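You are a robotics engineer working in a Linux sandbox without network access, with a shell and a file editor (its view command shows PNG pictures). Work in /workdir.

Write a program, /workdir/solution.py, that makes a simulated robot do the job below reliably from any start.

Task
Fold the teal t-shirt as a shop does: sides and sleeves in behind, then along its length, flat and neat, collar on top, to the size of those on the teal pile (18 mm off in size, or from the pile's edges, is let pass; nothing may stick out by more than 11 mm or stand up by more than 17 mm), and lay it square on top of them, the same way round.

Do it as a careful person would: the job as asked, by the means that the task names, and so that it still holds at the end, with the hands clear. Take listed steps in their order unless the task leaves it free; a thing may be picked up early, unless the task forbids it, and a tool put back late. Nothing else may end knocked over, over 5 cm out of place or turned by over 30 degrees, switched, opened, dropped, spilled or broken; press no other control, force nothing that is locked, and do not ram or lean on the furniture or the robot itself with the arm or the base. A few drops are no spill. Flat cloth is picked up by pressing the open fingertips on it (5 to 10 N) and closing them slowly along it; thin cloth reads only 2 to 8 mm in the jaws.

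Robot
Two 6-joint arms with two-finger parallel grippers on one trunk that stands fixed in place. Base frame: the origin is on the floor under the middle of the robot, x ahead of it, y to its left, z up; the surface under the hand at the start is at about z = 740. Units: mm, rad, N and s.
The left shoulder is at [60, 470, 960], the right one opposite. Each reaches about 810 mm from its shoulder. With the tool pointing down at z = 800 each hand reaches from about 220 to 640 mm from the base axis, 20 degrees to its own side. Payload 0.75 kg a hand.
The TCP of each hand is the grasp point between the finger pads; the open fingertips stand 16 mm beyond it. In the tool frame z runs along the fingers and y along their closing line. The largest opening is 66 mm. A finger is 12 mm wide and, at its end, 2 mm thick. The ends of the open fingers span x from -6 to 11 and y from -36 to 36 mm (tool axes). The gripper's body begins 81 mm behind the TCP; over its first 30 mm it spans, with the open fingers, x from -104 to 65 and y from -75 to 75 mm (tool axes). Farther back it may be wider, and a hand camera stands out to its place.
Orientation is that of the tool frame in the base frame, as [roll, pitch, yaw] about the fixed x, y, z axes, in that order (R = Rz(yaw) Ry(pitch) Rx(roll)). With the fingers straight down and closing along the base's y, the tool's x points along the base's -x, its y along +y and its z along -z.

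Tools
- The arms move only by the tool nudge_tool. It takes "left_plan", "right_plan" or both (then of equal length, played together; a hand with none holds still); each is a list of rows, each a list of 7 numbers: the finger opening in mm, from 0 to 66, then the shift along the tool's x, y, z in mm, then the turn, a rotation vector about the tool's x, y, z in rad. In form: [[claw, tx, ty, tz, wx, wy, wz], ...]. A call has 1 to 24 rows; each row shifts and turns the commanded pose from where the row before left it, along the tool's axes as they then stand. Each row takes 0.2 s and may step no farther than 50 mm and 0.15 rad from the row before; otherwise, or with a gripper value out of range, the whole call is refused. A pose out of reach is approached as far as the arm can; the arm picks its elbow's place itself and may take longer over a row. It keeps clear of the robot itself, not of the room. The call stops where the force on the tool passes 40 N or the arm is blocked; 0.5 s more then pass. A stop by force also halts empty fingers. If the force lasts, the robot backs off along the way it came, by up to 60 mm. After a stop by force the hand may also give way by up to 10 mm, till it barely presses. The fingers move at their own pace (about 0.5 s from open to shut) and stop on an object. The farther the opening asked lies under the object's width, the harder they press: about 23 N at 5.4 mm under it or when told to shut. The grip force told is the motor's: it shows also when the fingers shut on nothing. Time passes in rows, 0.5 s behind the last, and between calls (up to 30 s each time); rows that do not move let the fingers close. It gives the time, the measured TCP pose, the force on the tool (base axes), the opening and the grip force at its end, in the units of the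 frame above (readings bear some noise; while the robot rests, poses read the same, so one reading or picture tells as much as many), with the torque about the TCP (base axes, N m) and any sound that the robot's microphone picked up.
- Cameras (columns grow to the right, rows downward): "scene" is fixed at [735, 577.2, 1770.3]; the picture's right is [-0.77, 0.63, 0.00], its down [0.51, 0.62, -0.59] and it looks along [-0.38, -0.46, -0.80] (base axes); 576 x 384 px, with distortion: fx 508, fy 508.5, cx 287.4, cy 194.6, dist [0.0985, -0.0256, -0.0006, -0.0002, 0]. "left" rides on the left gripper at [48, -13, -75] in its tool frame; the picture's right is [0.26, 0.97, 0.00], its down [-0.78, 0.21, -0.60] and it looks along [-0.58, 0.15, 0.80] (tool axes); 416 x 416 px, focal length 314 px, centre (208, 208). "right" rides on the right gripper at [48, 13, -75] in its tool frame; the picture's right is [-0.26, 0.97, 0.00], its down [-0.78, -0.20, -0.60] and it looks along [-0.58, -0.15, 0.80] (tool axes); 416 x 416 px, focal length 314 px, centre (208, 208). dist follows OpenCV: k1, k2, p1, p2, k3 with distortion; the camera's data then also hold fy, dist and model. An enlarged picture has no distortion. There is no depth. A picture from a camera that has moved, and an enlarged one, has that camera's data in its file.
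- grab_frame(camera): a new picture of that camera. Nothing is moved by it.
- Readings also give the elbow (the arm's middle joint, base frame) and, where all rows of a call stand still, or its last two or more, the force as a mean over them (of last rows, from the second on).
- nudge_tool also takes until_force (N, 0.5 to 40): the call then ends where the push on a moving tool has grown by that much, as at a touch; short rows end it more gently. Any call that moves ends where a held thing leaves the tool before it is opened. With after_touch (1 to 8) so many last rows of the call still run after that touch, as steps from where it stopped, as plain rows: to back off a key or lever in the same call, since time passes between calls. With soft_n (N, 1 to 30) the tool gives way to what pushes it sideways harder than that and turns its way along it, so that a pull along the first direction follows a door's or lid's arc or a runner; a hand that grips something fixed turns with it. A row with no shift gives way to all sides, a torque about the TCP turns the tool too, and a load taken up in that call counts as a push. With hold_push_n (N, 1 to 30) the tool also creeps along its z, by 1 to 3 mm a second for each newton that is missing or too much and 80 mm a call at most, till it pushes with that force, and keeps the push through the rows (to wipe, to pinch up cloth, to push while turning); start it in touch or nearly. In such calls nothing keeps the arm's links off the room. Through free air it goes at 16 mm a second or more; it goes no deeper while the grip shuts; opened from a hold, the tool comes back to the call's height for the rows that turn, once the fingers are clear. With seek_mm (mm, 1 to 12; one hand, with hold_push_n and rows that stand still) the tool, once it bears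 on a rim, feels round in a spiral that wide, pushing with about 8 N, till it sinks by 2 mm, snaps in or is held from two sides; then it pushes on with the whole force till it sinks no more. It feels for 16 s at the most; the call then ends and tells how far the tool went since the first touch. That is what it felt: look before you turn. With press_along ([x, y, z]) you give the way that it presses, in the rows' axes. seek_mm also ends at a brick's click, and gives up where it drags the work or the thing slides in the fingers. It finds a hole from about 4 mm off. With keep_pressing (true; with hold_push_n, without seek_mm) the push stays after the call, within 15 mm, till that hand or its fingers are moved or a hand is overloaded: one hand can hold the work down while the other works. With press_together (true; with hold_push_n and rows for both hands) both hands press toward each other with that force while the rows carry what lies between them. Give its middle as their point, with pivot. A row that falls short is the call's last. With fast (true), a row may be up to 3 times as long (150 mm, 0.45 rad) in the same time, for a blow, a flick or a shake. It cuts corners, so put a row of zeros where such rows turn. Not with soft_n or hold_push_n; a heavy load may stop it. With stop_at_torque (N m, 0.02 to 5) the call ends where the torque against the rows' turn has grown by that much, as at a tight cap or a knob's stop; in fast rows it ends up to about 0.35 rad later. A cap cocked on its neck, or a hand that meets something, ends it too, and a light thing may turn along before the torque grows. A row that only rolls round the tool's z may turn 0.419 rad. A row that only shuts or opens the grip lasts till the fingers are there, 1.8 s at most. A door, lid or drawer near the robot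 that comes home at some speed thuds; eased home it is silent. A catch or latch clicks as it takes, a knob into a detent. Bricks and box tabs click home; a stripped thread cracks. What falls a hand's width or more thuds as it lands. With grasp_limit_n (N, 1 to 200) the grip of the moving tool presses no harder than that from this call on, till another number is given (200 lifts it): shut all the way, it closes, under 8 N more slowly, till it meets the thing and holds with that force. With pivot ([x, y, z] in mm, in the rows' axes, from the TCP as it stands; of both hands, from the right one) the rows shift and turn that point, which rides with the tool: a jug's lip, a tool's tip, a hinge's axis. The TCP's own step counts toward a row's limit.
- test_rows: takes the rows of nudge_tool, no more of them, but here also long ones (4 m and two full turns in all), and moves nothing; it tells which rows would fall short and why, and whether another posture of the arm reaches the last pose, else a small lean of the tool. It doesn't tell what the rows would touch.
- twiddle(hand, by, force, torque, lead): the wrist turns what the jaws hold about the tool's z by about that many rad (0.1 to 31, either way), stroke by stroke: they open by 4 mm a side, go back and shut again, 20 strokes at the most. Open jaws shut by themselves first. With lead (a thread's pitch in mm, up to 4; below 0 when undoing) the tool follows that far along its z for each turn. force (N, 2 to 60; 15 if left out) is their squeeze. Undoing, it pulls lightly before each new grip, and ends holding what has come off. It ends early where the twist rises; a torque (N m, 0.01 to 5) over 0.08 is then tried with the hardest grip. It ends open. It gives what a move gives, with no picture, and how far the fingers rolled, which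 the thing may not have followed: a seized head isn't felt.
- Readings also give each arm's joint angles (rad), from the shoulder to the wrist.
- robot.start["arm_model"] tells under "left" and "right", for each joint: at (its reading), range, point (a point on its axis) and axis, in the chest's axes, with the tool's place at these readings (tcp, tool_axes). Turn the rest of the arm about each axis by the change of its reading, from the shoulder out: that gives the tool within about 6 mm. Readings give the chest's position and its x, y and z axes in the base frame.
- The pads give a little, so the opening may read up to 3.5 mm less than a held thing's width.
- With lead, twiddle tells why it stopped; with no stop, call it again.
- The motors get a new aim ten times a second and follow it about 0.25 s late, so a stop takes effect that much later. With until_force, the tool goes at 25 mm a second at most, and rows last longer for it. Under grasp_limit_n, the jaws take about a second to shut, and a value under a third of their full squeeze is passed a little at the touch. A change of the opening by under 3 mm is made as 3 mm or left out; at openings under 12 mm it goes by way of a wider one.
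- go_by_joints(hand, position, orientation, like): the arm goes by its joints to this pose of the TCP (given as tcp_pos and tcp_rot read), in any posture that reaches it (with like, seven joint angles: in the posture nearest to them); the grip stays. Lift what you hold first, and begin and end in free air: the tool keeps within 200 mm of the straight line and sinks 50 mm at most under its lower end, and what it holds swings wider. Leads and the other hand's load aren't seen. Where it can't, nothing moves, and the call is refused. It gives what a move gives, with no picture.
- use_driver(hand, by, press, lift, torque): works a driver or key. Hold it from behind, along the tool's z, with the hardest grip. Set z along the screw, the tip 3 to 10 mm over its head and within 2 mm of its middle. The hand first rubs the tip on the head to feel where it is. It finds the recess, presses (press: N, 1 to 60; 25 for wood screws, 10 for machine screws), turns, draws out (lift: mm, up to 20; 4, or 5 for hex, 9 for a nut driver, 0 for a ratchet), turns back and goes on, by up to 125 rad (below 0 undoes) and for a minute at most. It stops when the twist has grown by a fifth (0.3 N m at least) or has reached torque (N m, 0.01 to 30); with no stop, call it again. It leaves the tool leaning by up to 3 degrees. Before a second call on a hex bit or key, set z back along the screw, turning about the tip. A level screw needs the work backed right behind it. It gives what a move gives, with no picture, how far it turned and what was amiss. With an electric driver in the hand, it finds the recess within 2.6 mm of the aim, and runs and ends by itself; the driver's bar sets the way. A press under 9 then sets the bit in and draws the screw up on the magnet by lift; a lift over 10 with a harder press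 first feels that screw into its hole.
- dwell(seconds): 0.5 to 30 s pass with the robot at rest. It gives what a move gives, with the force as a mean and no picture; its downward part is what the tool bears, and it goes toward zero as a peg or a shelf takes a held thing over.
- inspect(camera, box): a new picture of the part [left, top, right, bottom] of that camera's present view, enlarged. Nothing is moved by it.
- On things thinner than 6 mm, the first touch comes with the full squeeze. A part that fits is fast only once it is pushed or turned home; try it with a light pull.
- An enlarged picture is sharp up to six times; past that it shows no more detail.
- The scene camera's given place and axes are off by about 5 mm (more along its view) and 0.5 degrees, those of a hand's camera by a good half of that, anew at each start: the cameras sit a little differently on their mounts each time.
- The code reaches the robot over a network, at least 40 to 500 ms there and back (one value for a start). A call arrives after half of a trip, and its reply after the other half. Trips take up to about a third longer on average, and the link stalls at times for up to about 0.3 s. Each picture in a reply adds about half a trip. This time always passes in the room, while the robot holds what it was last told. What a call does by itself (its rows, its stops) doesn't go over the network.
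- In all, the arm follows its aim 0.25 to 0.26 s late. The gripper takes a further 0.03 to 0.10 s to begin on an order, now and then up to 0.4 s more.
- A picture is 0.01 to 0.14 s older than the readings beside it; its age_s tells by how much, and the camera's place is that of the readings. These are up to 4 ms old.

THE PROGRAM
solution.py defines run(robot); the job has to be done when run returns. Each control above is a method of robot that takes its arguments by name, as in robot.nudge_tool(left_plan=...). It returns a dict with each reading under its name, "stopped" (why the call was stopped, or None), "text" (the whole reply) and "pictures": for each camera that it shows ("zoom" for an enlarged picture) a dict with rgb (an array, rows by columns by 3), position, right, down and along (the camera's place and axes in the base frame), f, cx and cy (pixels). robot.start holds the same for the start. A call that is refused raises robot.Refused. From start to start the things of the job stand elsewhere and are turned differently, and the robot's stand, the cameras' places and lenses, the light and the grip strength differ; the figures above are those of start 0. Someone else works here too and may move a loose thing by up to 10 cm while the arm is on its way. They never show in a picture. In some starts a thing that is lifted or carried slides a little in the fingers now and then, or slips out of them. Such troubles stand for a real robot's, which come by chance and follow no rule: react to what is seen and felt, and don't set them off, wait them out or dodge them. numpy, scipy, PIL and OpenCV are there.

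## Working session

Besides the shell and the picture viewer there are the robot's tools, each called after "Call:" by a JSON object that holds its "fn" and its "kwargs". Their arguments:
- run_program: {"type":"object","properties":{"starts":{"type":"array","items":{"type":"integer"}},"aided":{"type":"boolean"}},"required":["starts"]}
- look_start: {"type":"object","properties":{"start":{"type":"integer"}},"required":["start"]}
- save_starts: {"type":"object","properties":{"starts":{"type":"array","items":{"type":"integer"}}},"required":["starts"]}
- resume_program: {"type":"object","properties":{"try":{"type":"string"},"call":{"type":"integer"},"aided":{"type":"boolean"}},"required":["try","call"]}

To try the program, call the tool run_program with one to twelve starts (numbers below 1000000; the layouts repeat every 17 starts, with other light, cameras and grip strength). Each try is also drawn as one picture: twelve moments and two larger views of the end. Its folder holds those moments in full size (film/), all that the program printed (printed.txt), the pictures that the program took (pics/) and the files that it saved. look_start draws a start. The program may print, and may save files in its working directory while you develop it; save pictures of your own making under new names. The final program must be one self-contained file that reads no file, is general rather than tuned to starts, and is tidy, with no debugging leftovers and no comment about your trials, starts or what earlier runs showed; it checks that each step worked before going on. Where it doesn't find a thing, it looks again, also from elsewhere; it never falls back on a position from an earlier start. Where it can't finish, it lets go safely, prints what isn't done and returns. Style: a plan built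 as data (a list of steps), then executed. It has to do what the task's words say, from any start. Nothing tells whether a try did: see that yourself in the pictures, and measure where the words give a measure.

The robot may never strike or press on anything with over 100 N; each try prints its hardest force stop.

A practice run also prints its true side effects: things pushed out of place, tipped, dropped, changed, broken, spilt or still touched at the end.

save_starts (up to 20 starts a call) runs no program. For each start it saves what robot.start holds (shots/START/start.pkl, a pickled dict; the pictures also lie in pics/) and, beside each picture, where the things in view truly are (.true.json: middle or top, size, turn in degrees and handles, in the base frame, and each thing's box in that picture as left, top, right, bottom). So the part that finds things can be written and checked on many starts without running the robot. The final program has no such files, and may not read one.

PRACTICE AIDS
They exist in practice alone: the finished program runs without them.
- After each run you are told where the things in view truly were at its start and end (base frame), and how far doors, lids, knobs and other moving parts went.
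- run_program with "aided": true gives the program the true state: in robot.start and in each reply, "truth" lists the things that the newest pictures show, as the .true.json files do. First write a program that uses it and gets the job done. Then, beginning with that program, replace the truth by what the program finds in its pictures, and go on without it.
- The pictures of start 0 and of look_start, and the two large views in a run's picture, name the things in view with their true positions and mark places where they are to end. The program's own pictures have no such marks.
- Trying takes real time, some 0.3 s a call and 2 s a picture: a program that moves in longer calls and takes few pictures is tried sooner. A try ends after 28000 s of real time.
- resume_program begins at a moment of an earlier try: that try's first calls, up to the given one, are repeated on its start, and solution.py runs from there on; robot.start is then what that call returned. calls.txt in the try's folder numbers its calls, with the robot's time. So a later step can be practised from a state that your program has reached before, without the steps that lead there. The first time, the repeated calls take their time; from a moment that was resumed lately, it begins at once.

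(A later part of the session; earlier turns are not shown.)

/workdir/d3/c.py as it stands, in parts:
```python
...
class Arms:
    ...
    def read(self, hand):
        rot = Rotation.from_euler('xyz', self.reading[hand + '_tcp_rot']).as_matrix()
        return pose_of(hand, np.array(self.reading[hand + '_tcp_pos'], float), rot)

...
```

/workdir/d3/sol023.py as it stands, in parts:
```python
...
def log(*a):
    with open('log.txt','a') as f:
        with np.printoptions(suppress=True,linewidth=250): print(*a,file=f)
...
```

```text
truly, at the start (base frame, mm): teal t-shirt middle [353.0, -45.0, 766.0], its own corners (two of the hem, then the upper outer ends) [[293.0, -43.0, 746.0], [337.0, -12.0, 742.0], [348.0, -80.0, 741.0], [413.0, 88.0, 747.0]], the middle of its top edge [405.0, -27.0, 742.0], 20% lying open; blue card box right side middle [333.0, 261.0, 741.0], turned to 0.0 degrees (shut 90.0, open 0.0); blue card box right front ear middle [232.0, 261.0, 741.0], turned to -0.0 degrees (shut 90.0, open 0.0); blue card box right back ear middle [432.0, 261.0, 741.0], turned to 0.0 degrees (shut 90.0, open 0.0); blue card box right lid wing middle [529.0, 271.0, 741.0], turned to 0.0 degrees (shut 90.0, open 0.0); blue card box middle [333.0, 380.0, 741.0], turned -90.0 degrees; blue card box back wall middle [433.0, 380.0, 741.0], turned to -0.0 degrees (shut 90.0, open 0.0); blue card box lid middle [527.0, 380.0, 741.0], turned to 0.0 degrees (shut 90.0, open 0.0)
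truly, at the end (base frame, mm): teal t-shirt middle [531.0, 24.0, 751.0], its own corners (two of the hem, then the upper outer ends) [[433.0, 175.0, 749.0], [290.0, -128.0, 751.0], [602.0, -208.0, 743.0], [577.0, 210.0, 746.0]], the middle of its top edge [545.0, 62.0, 764.0], 54% lying open; blue card box right side middle [333.0, 261.0, 742.0], turned to 0.1 degrees (shut 90.0, open 0.0); blue card box right back ear middle [432.0, 261.0, 742.0], turned to 0.1 degrees (shut 90.0, open 0.0)
truly, parts that move: blue card box right side turns from 90 (shut) to 0 (open) degrees: 0 at the start, 0 to 0.1 on the way, 0.1 at the end; blue card box right front ear turns from 90 (shut) to 0 (open) degrees: -0 at the start, -0 to -0 on the way, -0 at the end; blue card box right back ear turns from 90 (shut) to 0 (open) degrees: 0 at the start, 0 to 0.1 on the way, 0.1 at the end; blue card box right lid wing turns from 90 (shut) to 0 (open) degrees: 0 at the start, 0 to 0 on the way, 0 at the end; blue card box back wall turns from 90 (shut) to 0 (open) degrees: -0 at the start, -0 to -0 on the way, 0 at the end; blue card box lid turns from 90 (shut) to 0 (open) degrees: 0 at the start, 0 to 0 on the way, -0 at the end; blue card box front wall turns from 90 (shut) to 0 (open) degrees: -0 at the start, -0 to -0 on the way, -0 at the end; blue card box left side turns from 90 (shut) to 0 (open) degrees: 0 at the start, 0 to 0 on the way, 0 at the end
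check the folded shirt: stopped in row 6 (right hand): the force on the tool passed its limit at 40 N (the readings are from after the stop); the commanded pose is now the measured one
lay the shirt out by its sleeves: the hem does not lie spread

start 56: the program ran to its end; ended at 605 s after 254 calls; force stops 0; side effects: merch tee is still touched; picture: runs/024_start56/film.png
truly, at the start (base frame, mm): teal t-shirt middle [439.0, -118.0, 766.0], its own corners (two of the hem, then the upper outer ends) [[381.0, -133.0, 746.0], [413.0, -90.0, 742.0], [444.0, -152.0, 741.0], [457.0, 27.0, 747.0]], the middle of its top edge [483.0, -85.0, 742.0], 20% lying open; blue card box right side middle [383.0, 211.0, 741.0], turned to 0.0 degrees (shut 90.0, open 0.0); blue card box right front ear middle [282.0, 211.0, 741.0], turned to -0.0 degrees (shut 90.0, open 0.0); blue card box right back ear middle [482.0, 211.0, 741.0], turned to 0.0 degrees (shut 90.0, open 0.0); blue card box middle [383.0, 330.0, 741.0], turned -90.0 degrees; blue card box front wall middle [284.0, 330.0, 741.0], turned to -0.0 degrees (shut 90.0, open 0.0); blue card box wall top middle [258.0, 330.0, 741.0], turned to -0.0 degrees (shut 90.0, open 0.0); blue card box inner wall middle [233.0, 330.0, 741.0], turned to 0.0 degrees (shut 90.0, open 0.0); blue card box right lid wing middle [579.0, 221.0, 741.0], turned to 0.0 degrees (shut 90.0, open 0.0); blue card box back wall middle [483.0, 330.0, 741.0], turned to -0.0 degrees (shut 90.0, open 0.0); blue card box lid middle [577.0, 330.0, 741.0], turned to 0.0 degrees (shut 90.0, open 0.0); blue card box left side middle [383.0, 449.0, 741.0], turned to 0.0 degrees (shut 90.0, open 0.0); blue card box left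 front ear middle [282.0, 449.0, 741.0], turned to -0.0 degrees (shut 90.0, open 0.0); blue card box left back ear middle [482.0, 449.0, 741.0], turned to 0.0 degrees (shut 90.0, open 0.0)
truly, at the end (base frame, mm): teal t-shirt middle [364.0, -209.0, 860.0], its own corners (two of the hem, then the upper outer ends) [[384.0, -391.0, 932.0], [370.0, -350.0, 1061.0], [412.0, -207.0, 745.0], [425.0, -68.0, 742.0]], the middle of its top edge [320.0, -37.0, 817.0], 22% lying open; blue card box right front ear middle [282.0, 211.0, 742.0], turned to 0.0 degrees (shut 90.0, open 0.0); blue card box right side middle [383.0, 211.0, 742.0], turned to 0.0 degrees (shut 90.0, open 0.0); blue card box right back ear middle [482.0, 211.0, 742.0], turned to 0.1 degrees (shut 90.0, open 0.0); blue card box right lid wing middle [579.0, 221.0, 742.0], turned to -0.0 degrees (shut 90.0, open 0.0); blue card box front wall middle [284.0, 330.0, 742.0], turned to 0.0 degrees (shut 90.0, open 0.0); blue card box middle [383.0, 330.0, 741.0], turned -90.0 degrees; blue card box wall top middle [258.0, 330.0, 742.0], turned to -0.0 degrees (shut 90.0, open 0.0); blue card box inner wall middle [233.0, 330.0, 742.0], turned to -0.0 degrees (shut 90.0, open 0.0); blue card box back wall middle [483.0, 330.0, 742.0], turned to 0.0 degrees (shut 90.0, open 0.0)
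truly, parts that move: blue card box right side turns from 90 (shut) to 0 (open) degrees: 0 at the start, 0 to 0 on the way, 0 at the end; blue card box right front ear turns from 90 (shut) to 0 (open) degrees: -0 at the start, -0 to 0.1 on the way, 0 at the end; blue card box right back ear turns from 90 (shut) to 0 (open) degrees: 0 at the start, 0 to 0.2 on the way, 0.1 at the end; blue card box front wall turns from 90 (shut) to 0 (open) degrees: -0 at the start, -0 to -0 on the way, 0 at the end; blue card box wall top turns from 90 (shut) to 0 (open) degrees: -0 at the start, -0 to -0 on the way, -0 at the end; blue card box inner wall turns from 90 (shut) to 0 (open) degrees: 0 at the start, 0 to 0 on the way, -0 at the end; blue card box right lid wing turns from 90 (shut) to 0 (open) degrees: 0 at the start, 0 to 0 on the way, -0 at the end; blue card box back wall turns from 90 (shut) to 0 (open) degrees: -0 at the start, -0 to 0.1 on the way, 0 at the end
lay it flat by its hem: test fault hem
lay it flat by its hem: the shirt lies face down
lay the shirt out by its sleeves: the hem does not lie spread
take the opposite corner: the fingers did not get a corner of the shirt

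start 58: the program ran to its end; ended at 471 s after 211 calls; force stops 0; side effects: none; picture: runs/024_start58/film.png
truly, at the start (base frame, mm): teal t-shirt middle [523.0, 88.0, 766.0], its own corners (two of the hem, then the upper outer ends) [[463.0, 86.0, 746.0], [504.0, 121.0, 742.0], [520.0, 53.0, 741.0], [572.0, 225.0, 747.0]], the middle of its top edge [574.0, 110.0, 742.0], 20% lying open; blue card box right front ear middle [331.0, 411.0, 741.0], turned to -0.0 degrees (shut 90.0, open 0.0); blue card box right side middle [433.0, 411.0, 741.0], turned to 0.0 degrees (shut 90.0, open 0.0); blue card box right back ear middle [532.0, 411.0, 741.0], turned to 0.0 degrees (shut 90.0, open 0.0); blue card box front wall middle [334.0, 530.0, 741.0], turned to -0.0 degrees (shut 90.0, open 0.0); blue card box middle [433.0, 530.0, 741.0], turned -90.0 degrees; blue card box wall top middle [308.0, 530.0, 741.0], turned to -0.0 degrees (shut 90.0, open 0.0); blue card box inner wall middle [283.0, 530.0, 741.0], turned to 0.0 degrees (shut 90.0, open 0.0); blue card box back wall middle [532.0, 530.0, 741.0], turned to -0.0 degrees (shut 90.0, open 0.0); blue card box right lid wing middle [629.0, 421.0, 741.0], turned to 0.0 degrees (shut 90.0, open 0.0); folded teal t-shirt middle [401.0, -412.0, 771.0], turned -104.0 degrees; folded teal t-shirt middle [411.0, -414.0, 750.0], turned -107.0 degrees
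truly, at the end (base frame, mm): teal t-shirt middle [395.0, -422.0, 791.0], its own corners (two of the hem, then the upper outer ends) [[509.0, -367.0, 784.0], [470.0, -499.0, 786.0], [471.0, -458.0, 784.0], [437.0, -429.0, 789.0]], the middle of its top edge [513.0, -474.0, 783.0], 30% lying open; folded teal t-shirt middle [414.0, -412.0, 771.0], turned -107.0 degrees; blue card box right front ear middle [331.0, 411.0, 741.0], turned to -0.0 degrees (shut 90.0, open 0.0); folded teal t-shirt middle [421.0, -414.0, 750.0], turned -108.0 degrees; blue card box right side middle [433.0, 411.0, 741.0], turned to 0.0 degrees (shut 90.0, open 0.0); blue card box front wall middle [334.0, 530.0, 741.0], turned to -0.0 degrees (shut 90.0, open 0.0); blue card box wall top middle [308.0, 530.0, 741.0], turned to -0.0 degrees (shut 90.0, open 0.0); blue card box middle [433.0, 530.0, 741.0], turned -90.0 degrees; blue card box inner wall middle [283.0, 530.0, 741.0], turned to 0.0 degrees (shut 90.0, open 0.0)
truly, parts that move: blue card box right front ear turns from 90 (shut) to 0 (open) degrees: -0 at the start, -0 to -0 on the way, -0 at the end; blue card box right side turns from 90 (shut) to 0 (open) degrees: 0 at the start, 0 to 0 on the way, 0 at the end; blue card box right back ear turns from 90 (shut) to 0 (open) degrees: 0 at the start, 0 to 0 on the way, 0 at the end; blue card box front wall turns from 90 (shut) to 0 (open) degrees: -0 at the start, -0 to -0 on the way, -0 at the end; blue card box wall top turns from 90 (shut) to 0 (open) degrees: -0 at the start, -0 to -0 on the way, -0 at the end; blue card box inner wall turns from 90 (shut) to 0 (open) degrees: 0 at the start, 0 to 0 on the way, 0 at the end; blue card box back wall turns from 90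 (shut) to 0 (open) degrees: -0 at the start, -0 to -0 on the way, -0 at the end; blue card box right lid wing turns from 90 (shut) to 0 (open) degrees: 0 at the start, 0 to 0 on the way, 0 at the end

start 59: the program ran to its end; ended at 567 s after 233 calls; force stops 0; side effects: none; picture: runs/024_start59/film.png
truly, at the start (base frame, mm): teal t-shirt middle [456.0, 96.0, 766.0], its own corners (two of the hem, then the upper outer ends) [[402.0, 71.0, 746.0], [426.0, 119.0, 742.0], [468.0, 63.0, 741.0], [447.0, 242.0, 747.0]], the middle of its top edge [494.0, 136.0, 742.0], 20% lying open; blue card box right front ear middle [332.0, 311.0, 741.0], turned to -0.0 degrees (shut 90.0, open 0.0); blue card box right side middle [433.0, 311.0, 741.0], turned to 0.0 degrees (shut 90.0, open 0.0); blue card box right back ear middle [532.0, 311.0, 741.0], turned to 0.0 degrees (shut 90.0, open 0.0); blue card box front wall middle [334.0, 430.0, 741.0], turned to -0.0 degrees (shut 90.0, open 0.0); blue card box wall top middle [308.0, 430.0, 741.0], turned to -0.0 degrees (shut 90.0, open 0.0); blue card box middle [433.0, 430.0, 741.0], turned -90.0 degrees; blue card box inner wall middle [283.0, 430.0, 741.0], turned to 0.0 degrees (shut 90.0, open 0.0); blue card box back wall middle [533.0, 430.0, 741.0], turned to -0.0 degrees (shut 90.0, open 0.0); blue card box right lid wing middle [629.0, 321.0, 741.0], turned to 0.0 degrees (shut 90.0, open 0.0); blue card box lid middle [627.0, 430.0, 741.0], turned to 0.0 degrees (shut 90.0, open 0.0); blue card box left side middle [433.0, 549.0, 741.0], turned to 0.0 degrees (shut 90.0, open 0.0)
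truly, at the end (base frame, mm): teal t-shirt middle [471.0, -512.0, 792.0], its own corners (two of the hem, then the upper outer ends) [[591.0, -450.0, 786.0], [542.0, -626.0, 790.0], [495.0, -525.0, 788.0], [513.0, -519.0, 787.0]], the middle of its top edge [577.0, -578.0, 783.0], 28% lying open; blue card box right front ear middle [332.0, 311.0, 742.0], turned to -0.0 degrees (shut 90.0, open 0.0); blue card box right side middle [433.0, 311.0, 742.0], turned to 0.1 degrees (shut 90.0, open 0.0); blue card box front wall middle [334.0, 430.0, 742.0], turned to 0.0 degrees (shut 90.0, open 0.0); blue card box wall top middle [308.0, 430.0, 742.0], turned to -0.0 degrees (shut 90.0, open 0.0); blue card box inner wall middle [283.0, 430.0, 742.0], turned to -0.0 degrees (shut 90.0, open 0.0); blue card box middle [433.0, 430.0, 741.0], turned -90.0 degrees; folded teal t-shirt middle [509.0, -517.0, 771.0], turned -109.0 degrees; folded teal t-shirt middle [511.0, -523.0, 750.0], turned -107.0 degrees
truly, parts that move: blue card box right front ear turns from 90 (shut) to 0 (open) degrees: -0 at the start, -0 to -0 on the way, -0 at the end; blue card box right side turns from 90 (shut) to 0 (open) degrees: 0 at the start, 0 to 0.1 on the way, 0.1 at the end; blue card box right back ear turns from 90 (shut) to 0 (open) degrees: 0 at the start, 0 to 0.1 on the way, 0.1 at the end; blue card box front wall turns from 90 (shut) to 0 (open) degrees: -0 at the start, -0 to -0 on the way, 0 at the end; blue card box wall top turns from 90 (shut) to 0 (open) degrees: -0 at the start, -0 to -0 on the way, -0 at the end; blue card box inner wall turns from 90 (shut) to 0 (open) degrees: 0 at the start, 0 to 0 on the way, -0 at the end; blue card box back wall turns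 from 90 (shut) to 0 (open) degrees: -0 at the start, -0 to -0 on the way, 0 at the end; blue card box right lid wing turns from 90 (shut) to 0 (open) degrees: 0 at the start, 0 to 0 on the way, 0 at the end

start 61: the program ran to its end; ended at 575 s after 223 calls; force stops 0; side effects: merch tee is still touched; picture: runs/024_start61/film.png
truly, at the start (base frame, mm): teal t-shirt middle [534.0, 77.0, 766.0], its own corners (two of the hem, then the upper outer ends) [[475.0, 72.0, 746.0], [514.0, 108.0, 742.0], [533.0, 42.0, 741.0], [577.0, 216.0, 747.0]], the middle of its top edge [584.0, 101.0, 742.0], 20% lying open; blue card box right front ear middle [382.0, 411.0, 741.0], turned to -0.0 degrees (shut 90.0, open 0.0); blue card box right side middle [483.0, 411.0, 741.0], turned to 0.0 degrees (shut 90.0, open 0.0); blue card box front wall middle [384.0, 530.0, 741.0], turned to -0.0 degrees (shut 90.0, open 0.0); blue card box wall top middle [358.0, 530.0, 741.0], turned to -0.0 degrees (shut 90.0, open 0.0); blue card box inner wall middle [333.0, 530.0, 741.0], turned to 0.0 degrees (shut 90.0, open 0.0); blue card box right back ear middle [582.0, 411.0, 741.0], turned to 0.0 degrees (shut 90.0, open 0.0); blue card box middle [483.0, 530.0, 741.0], turned -90.0 degrees; blue card box back wall middle [583.0, 530.0, 741.0], turned to -0.0 degrees (shut 90.0, open 0.0); blue card box right lid wing middle [679.0, 421.0, 741.0], turned to 0.0 degrees (shut 90.0, open 0.0); blue card box left front ear middle [382.0, 649.0, 741.0], turned to -0.0 degrees (shut 90.0, open 0.0); blue card box left side middle [483.0, 649.0, 741.0], turned to 0.0 degrees (shut 90.0, open 0.0); blue card box lid middle [677.0, 530.0, 741.0],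 turned to 0.0 degrees (shut 90.0, open 0.0); folded teal t-shirt middle [504.0, -444.0, 771.0], turned -80.0 degrees
truly, at the end (base frame, mm): teal t-shirt middle [392.0, 238.0, 884.0], its own corners (two of the hem, then the upper outer ends) [[313.0, 178.0, 742.0], [417.0, -30.0, 868.0], [371.0, 267.0, 741.0], [348.0, 351.0, 1002.0]], the middle of its top edge [388.0, 355.0, 995.0], 26% lying open; blue card box right front ear middle [382.0, 411.0, 742.0], turned to 0.0 degrees (shut 90.0, open 0.0); blue card box right side middle [483.0, 411.0, 742.0], turned to -0.0 degrees (shut 90.0, open 0.0); blue card box front wall middle [384.0, 530.0, 742.0], turned to 0.0 degrees (shut 90.0, open 0.0); blue card box wall top middle [358.0, 530.0, 742.0], turned to -0.0 degrees (shut 90.0, open 0.0); blue card box inner wall middle [333.0, 530.0, 742.0], turned to -0.0 degrees (shut 90.0, open 0.0); blue card box middle [483.0, 530.0, 742.0], turned -90.0 degrees; blue card box right back ear middle [582.0, 411.0, 742.0], turned to 0.0 degrees (shut 90.0, open 0.0); blue card box back wall middle [583.0, 530.0, 742.0], turned to -0.0 degrees (shut 90.0, open 0.0); blue card box left front ear middle [382.0, 649.0, 742.0], turned to 0.0 degrees (shut 90.0, open 0.0)
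truly, parts that move: blue card box right front ear turns from 90 (shut) to 0 (open) degrees: -0 at the start, -0 to -0 on the way, 0 at the end; blue card box right side turns from 90 (shut) to 0 (open) degrees: 0 at the start, -0.1 to 0 on the way, -0 at the end; blue card box front wall turns from 90 (shut) to 0 (open) degrees: -0 at the start, -0 to -0 on the way, 0 at the end; blue card box wall top turns from 90 (shut) to 0 (open) degrees: -0 at the start, -0 to -0 on the way, -0 at the end; blue card box inner wall turns from 90 (shut) to 0 (open) degrees: 0 at the start, 0 to 0 on the way, -0 at the end; blue card box right back ear turns from 90 (shut) to 0 (open) degrees: 0 at the start, 0 to 0 on the way, 0 at the end; blue card box back wall turns from 90 (shut) to 0 (open) degrees: -0 at the start, -0 to -0 on the way, -0 at the end; blue card box right lid wing turns from 90 (shut) to 0 (open) degrees: 0 at the start, 0 to 0 on the way, -0 at the end
lay the shirt out by its sleeves: test fault sleeves
lay it flat by its hem: test fault hem
lay it flat by its hem: the shirt lies face down

start 62: the program ran to its end; ended at 495 s after 228 calls; force stops 0; side effects: none; picture: runs/024_start62/film.png
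truly, at the start (base frame, mm): teal t-shirt middle [432.0, 64.0, 766.0], its own corners (two of the hem, then the upper outer ends) [[372.0, 61.0, 746.0], [413.0, 96.0, 742.0], [429.0, 29.0, 741.0], [481.0, 202.0, 747.0]], the middle of its top edge [482.0, 86.0, 742.0], 20% lying open; blue card box right side middle [433.0, 361.0, 741.0], turned to 0.0 degrees (shut 90.0, open 0.0); blue card box right back ear middle [532.0, 361.0, 741.0], turned to 0.0 degrees (shut 90.0, open 0.0); blue card box right front ear middle [331.0, 361.0, 741.0], turned to -0.0 degrees (shut 90.0, open 0.0); blue card box middle [433.0, 480.0, 741.0], turned -90.0 degrees; blue card box back wall middle [532.0, 480.0, 741.0], turned to -0.0 degrees (shut 90.0, open 0.0); blue card box front wall middle [334.0, 480.0, 741.0], turned to -0.0 degrees (shut 90.0, open 0.0); blue card box wall top middle [308.0, 480.0, 741.0], turned to -0.0 degrees (shut 90.0, open 0.0); blue card box right lid wing middle [629.0, 371.0, 741.0], turned to 0.0 degrees (shut 90.0, open 0.0); blue card box inner wall middle [283.0, 480.0, 741.0], turned to 0.0 degrees (shut 90.0, open 0.0); blue card box lid middle [626.0, 480.0, 741.0], turned to 0.0 degrees (shut 90.0, open 0.0); blue card box left side middle [433.0, 599.0, 741.0], turned to 0.0 degrees (shut 90.0, open 0.0); blue card box left back ear middle [532.0, 599.0, 741.0], turned to 0.0 degrees (shut 90.0, open 0.0); blue card box lid flap middle [716.0, 480.0, 741.0], turned to 0.0 degrees (shut 90.0, open 0.0); cased cassette middle [550.0, 672.0, 775.0], turned 0.0 degrees
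truly, at the end (base frame, mm): teal t-shirt middle [442.0, -372.0, 791.0], its own corners (two of the hem, then the upper outer ends) [[555.0, -289.0, 769.0], [497.0, -458.0, 783.0], [516.0, -412.0, 782.0], [545.0, -363.0, 782.0]], the middle of its top edge [554.0, -428.0, 783.0], 32% lying open; folded teal t-shirt middle [446.0, -381.0, 771.0], turned -106.0 degrees; blue card box right front ear middle [331.0, 361.0, 741.0], turned to 0.0 degrees (shut 90.0, open 0.0); blue card box right side middle [433.0, 361.0, 741.0], turned to -0.0 degrees (shut 90.0, open 0.0); folded teal t-shirt middle [458.0, -394.0, 750.0], turned -108.0 degrees; blue card box front wall middle [334.0, 480.0, 741.0], turned to -0.0 degrees (shut 90.0, open 0.0); blue card box wall top middle [308.0, 480.0, 741.0], turned to 0.0 degrees (shut 90.0, open 0.0); blue card box inner wall middle [283.0, 480.0, 741.0], turned to 0.0 degrees (shut 90.0, open 0.0)
truly, parts that move: blue card box right side turns from 90 (shut) to 0 (open) degrees: 0 at the start, 0 to 0 on the way, -0 at the end; blue card box right back ear turns from 90 (shut) to 0 (open) degrees: 0 at the start, 0 to 0 on the way, 0 at the end; blue card box right front ear turns from 90 (shut) to 0 (open) degrees: -0 at the start, -0 to -0 on the way, 0 at the end; blue card box back wall turns from 90 (shut) to 0 (open) degrees: -0 at the start, -0 to -0 on the way, -0 at the end; blue card box front wall turns from 90 (shut) to 0 (open) degrees: -0 at the start, -0 to -0 on the way, -0 at the end; blue card box wall top turns from 90 (shut) to 0 (open) degrees: -0 at the start, -0 to -0 on the way, 0 at the end; blue card box right lid wing turns from 90 (shut) to 0 (open) degrees: 0 at the start, 0 to 0 on the way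, 0 at the end; blue card box inner wall turns from 90 (shut) to 0 (open) degrees: 0 at the start, 0 to 0 on the way, 0 at the end

start 63: the program ran to its end; ended at 501 s after 236 calls; force stops 1, the hardest at 59 N; side effects: none; picture: runs/024_start63/film.png
truly, at the start (base frame, mm): teal t-shirt middle [552.0, 118.0, 766.0], its own corners (two of the hem, then the upper outer ends) [[508.0, 78.0, 746.0], [517.0, 131.0, 742.0], [573.0, 90.0, 741.0], [502.0, 255.0, 747.0]], the middle of its top edge [577.0, 168.0, 742.0], 20% lying open; blue card box right side middle [433.0, 361.0, 741.0], turned to 0.0 degrees (shut 90.0, open 0.0); blue card box right front ear middle [332.0, 361.0, 741.0], turned to -0.0 degrees (shut 90.0, open 0.0); blue card box right back ear middle [532.0, 361.0, 741.0], turned to 0.0 degrees (shut 90.0, open 0.0); blue card box middle [433.0, 480.0, 741.0], turned -90.0 degrees; blue card box front wall middle [334.0, 480.0, 741.0], turned to -0.0 degrees (shut 90.0, open 0.0); blue card box wall top middle [308.0, 480.0, 741.0], turned to -0.0 degrees (shut 90.0, open 0.0); blue card box inner wall middle [283.0, 480.0, 741.0], turned to 0.0 degrees (shut 90.0, open 0.0); blue card box back wall middle [533.0, 480.0, 741.0], turned to -0.0 degrees (shut 90.0, open 0.0); blue card box right lid wing middle [629.0, 371.0, 741.0], turned to 0.0 degrees (shut 90.0, open 0.0); blue card box lid middle [627.0, 480.0, 741.0], turned to 0.0 degrees (shut 90.0, open 0.0); blue card box left side middle [433.0, 599.0, 741.0], turned to 0.0 degrees (shut 90.0, open 0.0); blue card box left front ear middle [332.0, 599.0, 741.0], turned to -0.0 degrees (shut 90.0, open 0.0); blue card box left back ear middle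 [532.0, 599.0, 741.0], turned to 0.0 degrees (shut 90.0, open 0.0); blue card box lid flap middle [716.0, 480.0, 741.0], turned to 0.0 degrees (shut 90.0, open 0.0); blue card box left lid wing middle [629.0, 589.0, 741.0], turned to 0.0 degrees (shut 90.0, open 0.0)
truly, at the end (base frame, mm): teal t-shirt middle [517.0, -525.0, 786.0], its own corners (two of the hem, then the upper outer ends) [[593.0, -435.0, 787.0], [620.0, -615.0, 746.0], [613.0, -555.0, 788.0], [600.0, -512.0, 788.0]], the middle of its top edge [640.0, -545.0, 783.0], 29% lying open; blue card box right front ear middle [331.0, 361.0, 742.0], turned to 0.0 degrees (shut 90.0, open 0.0); blue card box right side middle [433.0, 361.0, 741.0], turned to -0.0 degrees (shut 90.0, open 0.0); blue card box front wall middle [334.0, 480.0, 741.0], turned to -0.0 degrees (shut 90.0, open 0.0); blue card box wall top middle [308.0, 480.0, 741.0], turned to 0.0 degrees (shut 90.0, open 0.0); blue card box middle [433.0, 480.0, 741.0], turned -90.0 degrees; blue card box inner wall middle [283.0, 480.0, 741.0], turned to 0.0 degrees (shut 90.0, open 0.0); blue card box right back ear middle [532.0, 361.0, 742.0], turned to 0.0 degrees (shut 90.0, open 0.0); folded teal t-shirt middle [548.0, -499.0, 771.0], turned -90.0 degrees; blue card box back wall middle [533.0, 480.0, 741.0], turned to -0.0 degrees (shut 90.0, open 0.0); folded teal t-shirt middle [548.0, -492.0, 750.0], turned -84.0 degrees; blue card box right lid wing middle [629.0, 371.0, 741.0], turned to -0.0 degrees (shut 90.0, open 0.0); blue card box left front ear middle [332.0, 599.0, 741.0], turned to -0.0 degrees (shut 90.0, open 0.0); blue card box left side middle [433.0, 599.0, 741.0], turned to 0.0 degrees (shut 90.0, open 0.0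); blue card box lid middle [627.0, 480.0, 741.0], turned to 0.0 degrees (shut 90.0, open 0.0); blue card box left back ear middle [532.0, 599.0, 741.0], turned to 0.0 degrees (shut 90.0, open 0.0)
truly, parts that move: blue card box right side turns from 90 (shut) to 0 (open) degrees: 0 at the start, 0 to 0 on the way, -0 at the end; blue card box right front ear turns from 90 (shut) to 0 (open) degrees: -0 at the start, -0 to -0 on the way, 0 at the end; blue card box right back ear turns from 90 (shut) to 0 (open) degrees: 0 at the start, 0 to 0 on the way, 0 at the end; blue card box front wall turns from 90 (shut) to 0 (open) degrees: -0 at the start, -0 to -0 on the way, -0 at the end; blue card box wall top turns from 90 (shut) to 0 (open) degrees: -0 at the start, -0 to -0 on the way, 0 at the end; blue card box inner wall turns from 90 (shut) to 0 (open) degrees: 0 at the start, 0 to 0 on the way, 0 at the end; blue card box back wall turns from 90 (shut) to 0 (open) degrees: -0 at the start, -0 to -0 on the way, -0 at the end; blue card box right lid wing turns from 90 (shut) to 0 (open) degrees: 0 at the start, 0 to 0 on the way, -0 at the end

start 65: the program ran to its end; ended at 503 s after 236 calls; force stops 0; side effects: none; picture: runs/024_start65/film.png
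truly, at the start (base frame, mm): teal t-shirt middle [473.0, 42.0, 766.0], its own corners (two of the hem, then the upper outer ends) [[428.0, 3.0, 746.0], [438.0, 56.0, 742.0], [493.0, 14.0, 741.0], [425.0, 180.0, 747.0]], the middle of its top edge [499.0, 91.0, 742.0], 20% lying open; blue card box right front ear middle [281.0, 311.0, 741.0], turned to -0.0 degrees (shut 90.0, open 0.0); blue card box right side middle [383.0, 311.0, 741.0], turned to 0.0 degrees (shut 90.0, open 0.0); blue card box right back ear middle [482.0, 311.0, 741.0], turned to 0.0 degrees (shut 90.0, open 0.0); blue card box front wall middle [284.0, 430.0, 741.0], turned to -0.0 degrees (shut 90.0, open 0.0); blue card box wall top middle [258.0, 430.0, 741.0], turned to -0.0 degrees (shut 90.0, open 0.0); blue card box middle [383.0, 430.0, 741.0], turned -90.0 degrees; blue card box inner wall middle [233.0, 430.0, 741.0], turned to 0.0 degrees (shut 90.0, open 0.0); blue card box right lid wing middle [579.0, 321.0, 741.0], turned to 0.0 degrees (shut 90.0, open 0.0)
truly, at the end (base frame, mm): teal t-shirt middle [502.0, -547.0, 794.0], its own corners (two of the hem, then the upper outer ends) [[580.0, -554.0, 789.0], [575.0, -620.0, 788.0], [537.0, -563.0, 791.0], [547.0, -554.0, 787.0]], the middle of its top edge [614.0, -609.0, 783.0], 29% lying open; blue card box right side middle [383.0, 311.0, 742.0], turned to 0.1 degrees (shut 90.0, open 0.0); blue card box right front ear middle [281.0, 311.0, 742.0], turned to -0.0 degrees (shut 90.0, open 0.0); blue card box middle [383.0, 430.0, 741.0], turned -90.0 degrees; blue card box front wall middle [284.0, 430.0, 741.0], turned to -0.0 degrees (shut 90.0, open 0.0); blue card box right back ear middle [482.0, 311.0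, 742.0], turned to 0.1 degrees (shut 90.0, open 0.0); blue card box wall top middle [258.0, 430.0, 741.0], turned to 0.0 degrees (shut 90.0, open 0.0); blue card box back wall middle [482.0, 430.0, 742.0], turned to 0.0 degrees (shut 90.0, open 0.0); blue card box inner wall middle [233.0, 430.0, 741.0], turned to 0.0 degrees (shut 90.0, open 0.0); blue card box left side middle [383.0, 549.0, 741.0], turned to 0.0 degrees (shut 90.0, open 0.0); blue card box right lid wing middle [579.0, 321.0, 742.0], turned to 0.0 degrees (shut 90.0, open 0.0); blue card box left front ear middle [281.0, 549.0, 741.0], turned to -0.0 degrees (shut 90.0, open 0.0); blue card box lid middle [576.0, 430.0, 742.0], turned to -0.0 degrees (shut 90.0, open 0.0); folded teal t-shirt middle [517.0, -547.0, 771.0], turned -110.0 degrees; blue card box left back ear middle [482.0, 549.0, 742.0], turned to 0.0 degrees (shut 90.0, open 0.0); folded teal t-shirt middle [521.0, -552.0, 750.0], turned -111.0 degrees
truly, parts that move: blue card box right front ear turns from 90 (shut) to 0 (open) degrees: -0 at the start, -0 to -0 on the way, -0 at the end; blue card box right side turns from 90 (shut) to 0 (open) degrees: 0 at the start, 0 to 0.1 on the way, 0.1 at the end; blue card box right back ear turns from 90 (shut) to 0 (open) degrees: 0 at the start, 0 to 0.1 on the way, 0.1 at the end; blue card box front wall turns from 90 (shut) to 0 (open) degrees: -0 at the start, -0 to -0 on the way, -0 at the end; blue card box wall top turns from 90 (shut) to 0 (open) degrees: -0 at the start, -0 to -0 on the way, 0 at the end; blue card box inner wall turns from 90 (shut) to 0 (open) degrees: 0 at the start, 0 to 0 on the way, 0 at the end; blue card box right lid wing turns from 90 (shut) to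 0 (open) degrees: 0 at the start, 0 to 0 on the way, 0 at the end; blue card box back wall turns from 90 (shut) to 0 (open) degrees: -0 at the start, -0 to 0.1 on the way, 0 at the end

start 67: the program ran to its end; ended at 554 s after 233 calls; force stops 1, the hardest at 40 N; side effects: merch tee is still touched; picture: runs/024_start67/film.png
truly, at the start (base frame, mm): teal t-shirt middle [544.0, 92.0, 766.0], its own corners (two of the hem, then the upper outer ends) [[484.0, 89.0, 746.0], [525.0, 124.0, 742.0], [542.0, 57.0, 741.0], [592.0, 230.0, 747.0]], the middle of its top edge [594.0, 114.0, 742.0], 20% lying open; blue card box right front ear middle [332.0, 361.0, 741.0], turned to -0.0 degrees (shut 90.0, open 0.0); blue card box right side middle [433.0, 361.0, 741.0], turned to 0.0 degrees (shut 90.0, open 0.0); blue card box right back ear middle [532.0, 361.0, 741.0], turned to 0.0 degrees (shut 90.0, open 0.0); blue card box front wall middle [334.0, 480.0, 741.0], turned to -0.0 degrees (shut 90.0, open 0.0); blue card box wall top middle [308.0, 480.0, 741.0], turned to -0.0 degrees (shut 90.0, open 0.0); blue card box inner wall middle [283.0, 480.0, 741.0], turned to 0.0 degrees (shut 90.0, open 0.0); blue card box middle [433.0, 480.0, 741.0], turned -90.0 degrees
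truly, at the end (base frame, mm): teal t-shirt middle [478.0, 39.0, 873.0], its own corners (two of the hem, then the upper outer ends) [[428.0, -27.0, 897.0], [488.0, -225.0, 992.0], [412.0, 177.0, 931.0], [494.0, 212.0, 744.0]], the middle of its top edge [480.0, 187.0, 746.0], 23% lying open; blue card box right side middle [433.0, 361.0, 741.0], turned to 0.0 degrees (shut 90.0, open 0.0); blue card box right front ear middle [332.0, 361.0, 741.0], turned to -0.0 degrees (shut 90.0, open 0.0); blue card box right back ear middle [532.0, 361.0, 741.0], turned to 0.0 degrees (shut 90.0, open 0.0); blue card box right lid wing middle [629.0, 371.0, 741.0], turned to 0.0 degrees (shut 90.0, open 0.0); folded teal t-shirt middle [494.0, -499.0, 771.0], turned -61.0 degrees; blue card box middle [433.0, 480.0, 741.0], turned -90.0 degrees; folded teal t-shirt middle [497.0, -497.0, 750.0], turned -61.0 degrees; blue card box front wall middle [334.0, 480.0, 741.0], turned to -0.0 degrees (shut 90.0, open 0.0); blue card box back wall middle [533.0, 480.0, 741.0], turned to -0.0 degrees (shut 90.0, open 0.0); blue card box wall top middle [308.0, 480.0, 741.0], turned to 0.0 degrees (shut 90.0, open 0.0); blue card box inner wall middle [283.0, 480.0, 741.0], turned to 0.0 degrees (shut 90.0, open 0.0); blue card box lid middle [627.0, 480.0, 741.0], turned to 0.0 degrees (shut 90.0, open 0.0)
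truly, parts that move: blue card box right front ear turns from 90 (shut) to 0 (open) degrees: -0 at the start, -0 to -0 on the way, -0 at the end; blue card box right side turns from 90 (shut) to 0 (open) degrees: 0 at the start, 0 to 0 on the way, 0 at the end; blue card box right back ear turns from 90 (shut) to 0 (open) degrees: 0 at the start, 0 to 0 on the way, 0 at the end; blue card box front wall turns from 90 (shut) to 0 (open) degrees: -0 at the start, -0 to -0 on the way, -0 at the end; blue card box wall top turns from 90 (shut) to 0 (open) degrees: -0 at the start, -0 to -0 on the way, 0 at the end; blue card box inner wall turns from 90 (shut) to 0 (open) degrees: 0 at the start, 0 to 0 on the way, 0 at the end; blue card box back wall turns from 90 (shut) to 0 (open) degrees: -0 at the start, -0 to -0 on the way, -0 at the end; blue card box right lid wing turns from 90 (shut) to 0 (open) degrees: 0 at the start, 0 to 0 on the way, 0 at the end
check the folded shirt: stopped in row 6 (right hand): the force on the tool passed its limit at 40 N (the readings are from after the stop); the commanded pose is now the measured one
```

```bash
cd /workdir; cat > sq.py <<'E'
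import sys,re,numpy as np,ast
def spin(v,a):
    c,s=np.cos(a),np.sin(a); v=np.asarray(v,float); return np.stack([v[...,0]*c-v[...,1]*s,v[...,0]*s+v[...,1]*c],-1)
for s in sys.argv[2].split(','):
    L=open(f'/workdir/runs/{sys.argv[1]}_start{s}/log.txt').read().split('\n')
    slab=None; on=False; what=''; first=None
    print('==',s,L[0][:110])
    for l in L:
        if l.startswith('STEP'):
            if 'check' in l: on=True
            elif 'shirt' in l and on: break
        if 'SLAB' in l:
            c=ast.literal_eval(l[l.index('['):l.index(']')+1])
            if c[2]>765: slab=(np.array(c[:2]),np.radians(float(l.split(']')[1])+90))
        if not on: continue
        if 'pushed to' in l: pushed=l[13:]
        if l.startswith('SQUARED'): what=l[8:]+pushed
        if l.startswith('PAT'): what='pat'+l[5:11]
        if l.startswith('PILE'): what='pushpile'
        if l.startswith('HEIGHT') or l.startswith('TROUBLE'): print('  ',l[:80])
        if l.startswith('PACKET'): print('     ',re.sub(r'\s+',' ',l[7:9]+l[l.index('len')-1:]).replace('.','')); what=None
        if 'TRUTH' in l and what and slab is not None:
            first=first or slab
            t=ast.literal_eval(l[l.index('{'):]); f=lambda P:str(spin(np.array(P)[...,:2]-slab[0],-slab[1]).round().astype(int).tolist()).replace(' ','')
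            print(f'  {what:26s} top {t["top_z"]:.0f} c',f(t['centre']),f(t['corners']),'hem',f(t['own_corners'][:2]),'neck',f(t['neck']),'slab',spin(slab[0]-first[0],-first[1]).round()); what=None
E
python3 sq.py 024 51,53,54,58,59
```

```text
== 51 layout 0 {'faults': [], 'style': 0, 'style2': 1, 'depth': 0, 'rest': 0}
      g1 len [-122 119] edges [ -95 -101 -107 -109 -113 -117 -123] [ 90 95 100 102 106 109 108] emblem [-40 -7]
  -1 0[  65. -104.] 3.2      top 824 c [-7,-4] [[-121,78],[-116,-90],[97,-116],[98,107]] hem [[77,40],[95,-84]] neck [111,-23] slab [0. 0.]
  1 0[ 67. 103.] 2.8         top 824 c [-6,-6] [[-120,78],[-117,-90],[95,-118],[100,101]] hem [[77,37],[94,-86]] neck [109,-27] slab [0. 0.]
      g2 len [-123 118] edges [ -97 -102 -107 -109 -113 -117 -120] [ 90 95 100 101 99 105 104] emblem [-40 -8]
  pat(-92,                   top 824 c [-7,-6] [[-121,79],[-120,-91],[95,-119],[100,101]] hem [[77,37],[94,-86]] neck [109,-27] slab [0. 0.]
  pat(-15,                   top 820 c [-8,-5] [[-121,81],[-121,-92],[95,-118],[98,100]] hem [[76,36],[94,-85]] neck [103,-26] slab [0. 0.]
  pat(20, -                  top 818 c [-9,-6] [[-121,81],[-122,-92],[93,-121],[99,101]] hem [[76,37],[92,-88]] neck [106,-27] slab [0. 0.]
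  pat(50, 5                  top 818 c [-9,-6] [[-121,81],[-122,-92],[94,-122],[100,100]] hem [[76,38],[91,-90]] neck [109,-29] slab [0. 0.]
  pat(80, -                  top 818 c [-9,-6] [[-121,81],[-122,-92],[94,-122],[99,100]] hem [[75,39],[89,-92]] neck [109,-29] slab [0. 0.]
      g3 len [-125 117] edges [ -99 -105 -110 -113 -117 -120 -122] [ 91 96 100 102 103 103 103] emblem [-42 -8]
  1 1[ 62. 113.] -11.4       top 822 c [-10,-15] [[-120,77],[-127,-97],[89,-132],[101,85]] hem [[75,27],[85,-102]] neck [108,-40] slab [0. 0.]
  -1 1[  68. -115.] -4.9     top 822 c [-8,-5] [[-121,81],[-120,-94],[96,-112],[99,98]] hem [[76,39],[93,-81]] neck [110,-26] slab [-2. -9.]
      g4 len [-127 117] edges [-106 -110 -113 -114 -112 -119 -124] [86 89 94 91 89 89 89] emblem [-43 -15]
      g5 len [-126 116] edges [-106 -112 -116 -119 -118 -123 -124] [87 89 94 93 91 90 89] emblem [-41 -15]
   HEIGHT 43
  pushpile                   top 819 c [-7,-5] [[-121,81],[-119,-93],[97,-118],[103,99]] hem [[75,39],[93,-87]] neck [110,-28] slab [  10. -425.]
  pushpile                   top 818 c [-7,-4] [[-120,-94],[97,-117],[102,101],[-121,81]] hem [[74,40],[93,-86]] neck [110,-27] slab [  41. -333.]
== 53 layout 2 {'faults': [], 'style': 1, 'style2': 0, 'depth': 0, 'rest': 2}
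      g1 len [-116 128] edges [ -88 -93 -101 -105 -111 -120 -121] [ 90 93 101 110 115 119 116] emblem [-27 -7]
  -1 1[  69. -115.] 0.3      top 827 c [7,0] [[-92,86],[-108,-80],[106,-106],[121,107]] hem [[101,71],[87,-70]] neck [127,-31] slab [0. 0.]
  1 1[ 62. 114.] -10.5       top 831 c [5,-11] [[-87,83],[-113,-85],[100,-119],[125,77]] hem [[102,54],[83,-82]] neck [124,-45] slab [0. 0.]
      g2 len [-117 129] edges [ -94 -101 -109 -113 -116 -124 -119] [ 88 88 90 92 92 106 97] emblem [-29 -14]
  pat(-92,                   top 828 c [7,-3] [[-88,90],[-111,-79],[103,-111],[116,99]] hem [[102,64],[85,-73]] neck [127,-36] slab [-2. -9.]
  pat(-15,                   top 821 c [7,-3] [[-84,92],[-111,-80],[101,-115],[114,103]] hem [[101,65],[83,-76]] neck [125,-36] slab [-2. -9.]
  pat(20, -                  top 818 c [7,-3] [[-84,92],[-113,-79],[100,-122],[115,104]] hem [[101,65],[84,-80]] neck [125,-38] slab [-2. -9.]
  pat(50, 5                  top 818 c [7,-3] [[-85,92],[-112,-80],[101,-120],[117,106]] hem [[103,65],[86,-78]] neck [126,-38] slab [-2. -9.]
  pat(80, -                  top 818 c [7,-3] [[-85,92],[-112,-80],[101,-123],[118,106]] hem [[102,66],[90,-80]] neck [127,-39] slab [-2. -9.]
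      g3 len [-119 128] edges [ -95 -106 -114 -120 -123 -130 -127] [ 87 88 94 100 106 109 101] emblem [-30 -16]
  1 0[63. 99.] -2.5          top 818 c [4,-8] [[-85,88],[-116,-83],[96,-130],[123,91]] hem [[102,59],[88,-87]] neck [124,-47] slab [-2. -9.]
  -1 0[  62. -101.] -0.8     top 818 c [6,-1] [[-86,93],[-112,-79],[101,-119],[123,101]] hem [[103,68],[93,-76]] neck [127,-37] slab [-12.   2.]
      g4 len [-128 118] edges [ -88 -97 -103 -107 -111 -118 -111] [ 97 101 108 114 118 121 112] emblem [-40 -4]
      g5 len [-124 118] edges [ -86 -95 -103 -106 -111 -118 -113] [ 99 100 108 115 119 121 111] emblem [-34 -3]
   HEIGHT 31
  pushpile                   top 818 c [10,-2] [[-84,92],[-110,-82],[105,-124],[126,100]] hem [[106,69],[100,-77]] neck [130,-39] slab [   5. -228.]
== 54 layout 3 {'faults': [], 'style': 2, 'style2': 3, 'depth': -12, 'rest': 2}
      g1 len [-121 123] edges [ -88 -94 -104 -110 -111 -118 -104] [ 98 106 113 121 129 129 124] emblem [-33 20]
  -1 2[  67. -101.] 10.2     top 823 c [-4,4] [[-116,85],[-116,-81],[81,-121],[104,121]] hem [[84,61],[73,-80]] neck [119,12] slab [0. 0.]
  1 2[ 67. 100.] 7.9         top 823 c [-4,3] [[-116,87],[-116,-81],[81,-121],[110,109]] hem [[84,57],[73,-80]] neck [118,11] slab [0. 0.]
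      g2 len [-122 121] edges [ -87 -94 -104 -110 -108 -117 -104] [100 106 111 118 124 125 120] emblem [-34 19]
   TROUBLE check the folded shirt stopped in row 6 (right hand): the force on the t
== 58 layout 7 {'faults': [], 'style': 3, 'style2': 2, 'depth': -12, 'rest': 0}
      g1 len [-123 125] edges [ -93 -97 -103 -106 -108 -111 -116] [ 95 106 111 115 113 113 110] emblem [-31 -2]
  -1 3[ 70. -95.] 10.5       top 820 c [-2,-3] [[-113,91],[-112,-92],[104,-120],[113,98]] hem [[80,86],[87,-52]] neck [122,-8] slab [0. 0.]
  1 3[67. 97.] 5.3           top 828 c [-1,-5] [[-111,93],[-112,-92],[104,-120],[114,82]] hem [[84,79],[87,-52]] neck [123,-10] slab [0. 0.]
      g2 len [-121 126] edges [ -95 -99 -103 -107 -108 -109 -111] [ 96 107 110 110 103 105 96] emblem [-31 -4]
  pat(-92,                   top 824 c [-18,-10] [[-127,88],[-129,-101],[85,-127],[98,82]] hem [[68,77],[72,-58]] neck [105,-16] slab [14.  7.]
  pat(-15,                   top 819 c [-18,-10] [[-125,88],[-128,-102],[94,-119],[97,82]] hem [[68,77],[72,-59]] neck [104,-18] slab [14.  7.]
  pat(20, -                  top 815 c [-17,-13] [[-125,85],[-128,-105],[92,-124],[95,85]] hem [[71,73],[77,-63]] neck [104,-24] slab [14.  7.]
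  pat(50, 5                  top 815 c [-16,-13] [[-125,86],[-128,-105],[94,-122],[100,86]] hem [[75,73],[79,-62]] neck [109,-23] slab [14.  7.]
  pat(80, -                  top 815 c [-16,-14] [[-124,86],[-127,-105],[93,-124],[100,87]] hem [[74,72],[78,-64]] neck [110,-24] slab [14.  7.]
      g3 len [-119 131] edges [-101 -103 -110 -111 -106 -105 -107] [100 111 114 115 109 109 108] emblem [-30 -6]
  1 2[ 67. 102.] 10.5        top 817 c [-16,-14] [[-124,86],[-127,-105],[93,-124],[103,84]] hem [[75,72],[78,-64]] neck [111,-25] slab [14.  7.]
  -1 2[  63. -101.] 7.5      top 817 c [-16,-14] [[-124,86],[-127,-105],[93,-124],[103,84]] hem [[75,72],[78,-64]] neck [111,-25] slab [14.  7.]
      g4 len [-119 132] edges [-101 -103 -110 -111 -106 -107 -109] [100 111 114 115 107 109 108] emblem [-29 -6]
      g5 len [-119 133] edges [-101 -105 -111 -112 -107 -107 -109] [ 99 110 113 115 108 109 108] emblem [-28 -8]
   HEIGHT 31
  pushpile                   top 813 c [-15,-15] [[-129,-105],[93,-127],[106,80],[-122,86]] hem [[78,71],[79,-67]] neck [113,-30] slab [ -24. -174.]
== 59 layout 8 {'faults': [], 'style': 0, 'style2': 1, 'depth': 0, 'rest': 2}
      g1 len [-122 122] edges [ -89 -93 -100 -105 -109 -112 -114] [ 91 104 109 113 129 122 119] emblem [-31 -5]
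  -1 0[  70. -104.] 7.8      top 825 c [-3,1] [[-118,82],[-118,-82],[101,-114],[104,112]] hem [[78,101],[99,-79]] neck [116,-19] slab [0. 0.]
  1 0[ 67. 103.] 2.9         top 826 c [-3,0] [[-118,83],[-119,-83],[107,-109],[105,105]] hem [[80,97],[99,-79]] neck [116,-19] slab [ 0. -3.]
      g2 len [-121 122] edges [ -90 -95 -102 -107 -111 -113 -112] [ 90 101 106 108 102 118 109] emblem [-31 -8]
  pat(-92,                   top 823 c [-36,-6] [[-146,82],[-153,-88],[63,-125],[74,102]] hem [[48,93],[69,-95]] neck [82,-28] slab [22.  2.]
  pat(-15,                   top 820 c [-37,-7] [[-145,83],[-152,-89],[61,-126],[72,100]] hem [[49,92],[68,-96]] neck [77,-28] slab [22.  2.]
  pat(20, -                  top 818 c [-37,-8] [[-145,83],[-152,-89],[60,-130],[75,98]] hem [[51,92],[67,-101]] neck [81,-32] slab [22.  2.]
  pat(50, 5                  top 815 c [-37,-8] [[-145,82],[-152,-90],[63,-128],[76,96]] hem [[51,92],[67,-100]] neck [83,-33] slab [22.  2.]
  pat(80, -                  top 815 c [-37,-9] [[-145,82],[-152,-90],[63,-130],[75,97]] hem [[51,91],[67,-102]] neck [82,-34] slab [22.  2.]
      g3 len [-122 129] edges [ -94 -103 -110 -116 -120 -120 -117] [ 95 107 109 110 112 114 106] emblem [-44 -11]
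  1 1[ 64. 112.] -10.7       top 821 c [-36,-11] [[-145,80],[-152,-93],[64,-132],[74,93]] hem [[50,88],[68,-104]] neck [85,-37] slab [ 18. -10.]
  -1 1[  68. -117.] -4.4     top 821 c [-37,-10] [[-145,81],[-151,-93],[63,-121],[74,93]] hem [[50,89],[67,-89]] neck [83,-36] slab [18. -9.]
      g4 len [-129 128] edges [-104 -113 -118 -123 -120 -129 -113] [88 99 98 97 97 96 96] emblem [-50 -20]
      g5 len [-128 129] edges [-104 -113 -120 -125 -124 -127 -117] [ 88 100 100 99 97 100 96] emblem [-46 -20]
   HEIGHT 36
  pushpile                   top 815 c [-35,-10] [[-145,81],[-151,-93],[63,-128],[78,93]] hem [[54,90],[71,-90]] neck [86,-35] slab [  30. -379.]
  pushpile                   top 815 c [-38,-8] [[-153,-89],[64,-123],[80,94],[-145,84]] hem [[56,90],[67,-92]] neck [84,-36] slab [  59. -289.]
```

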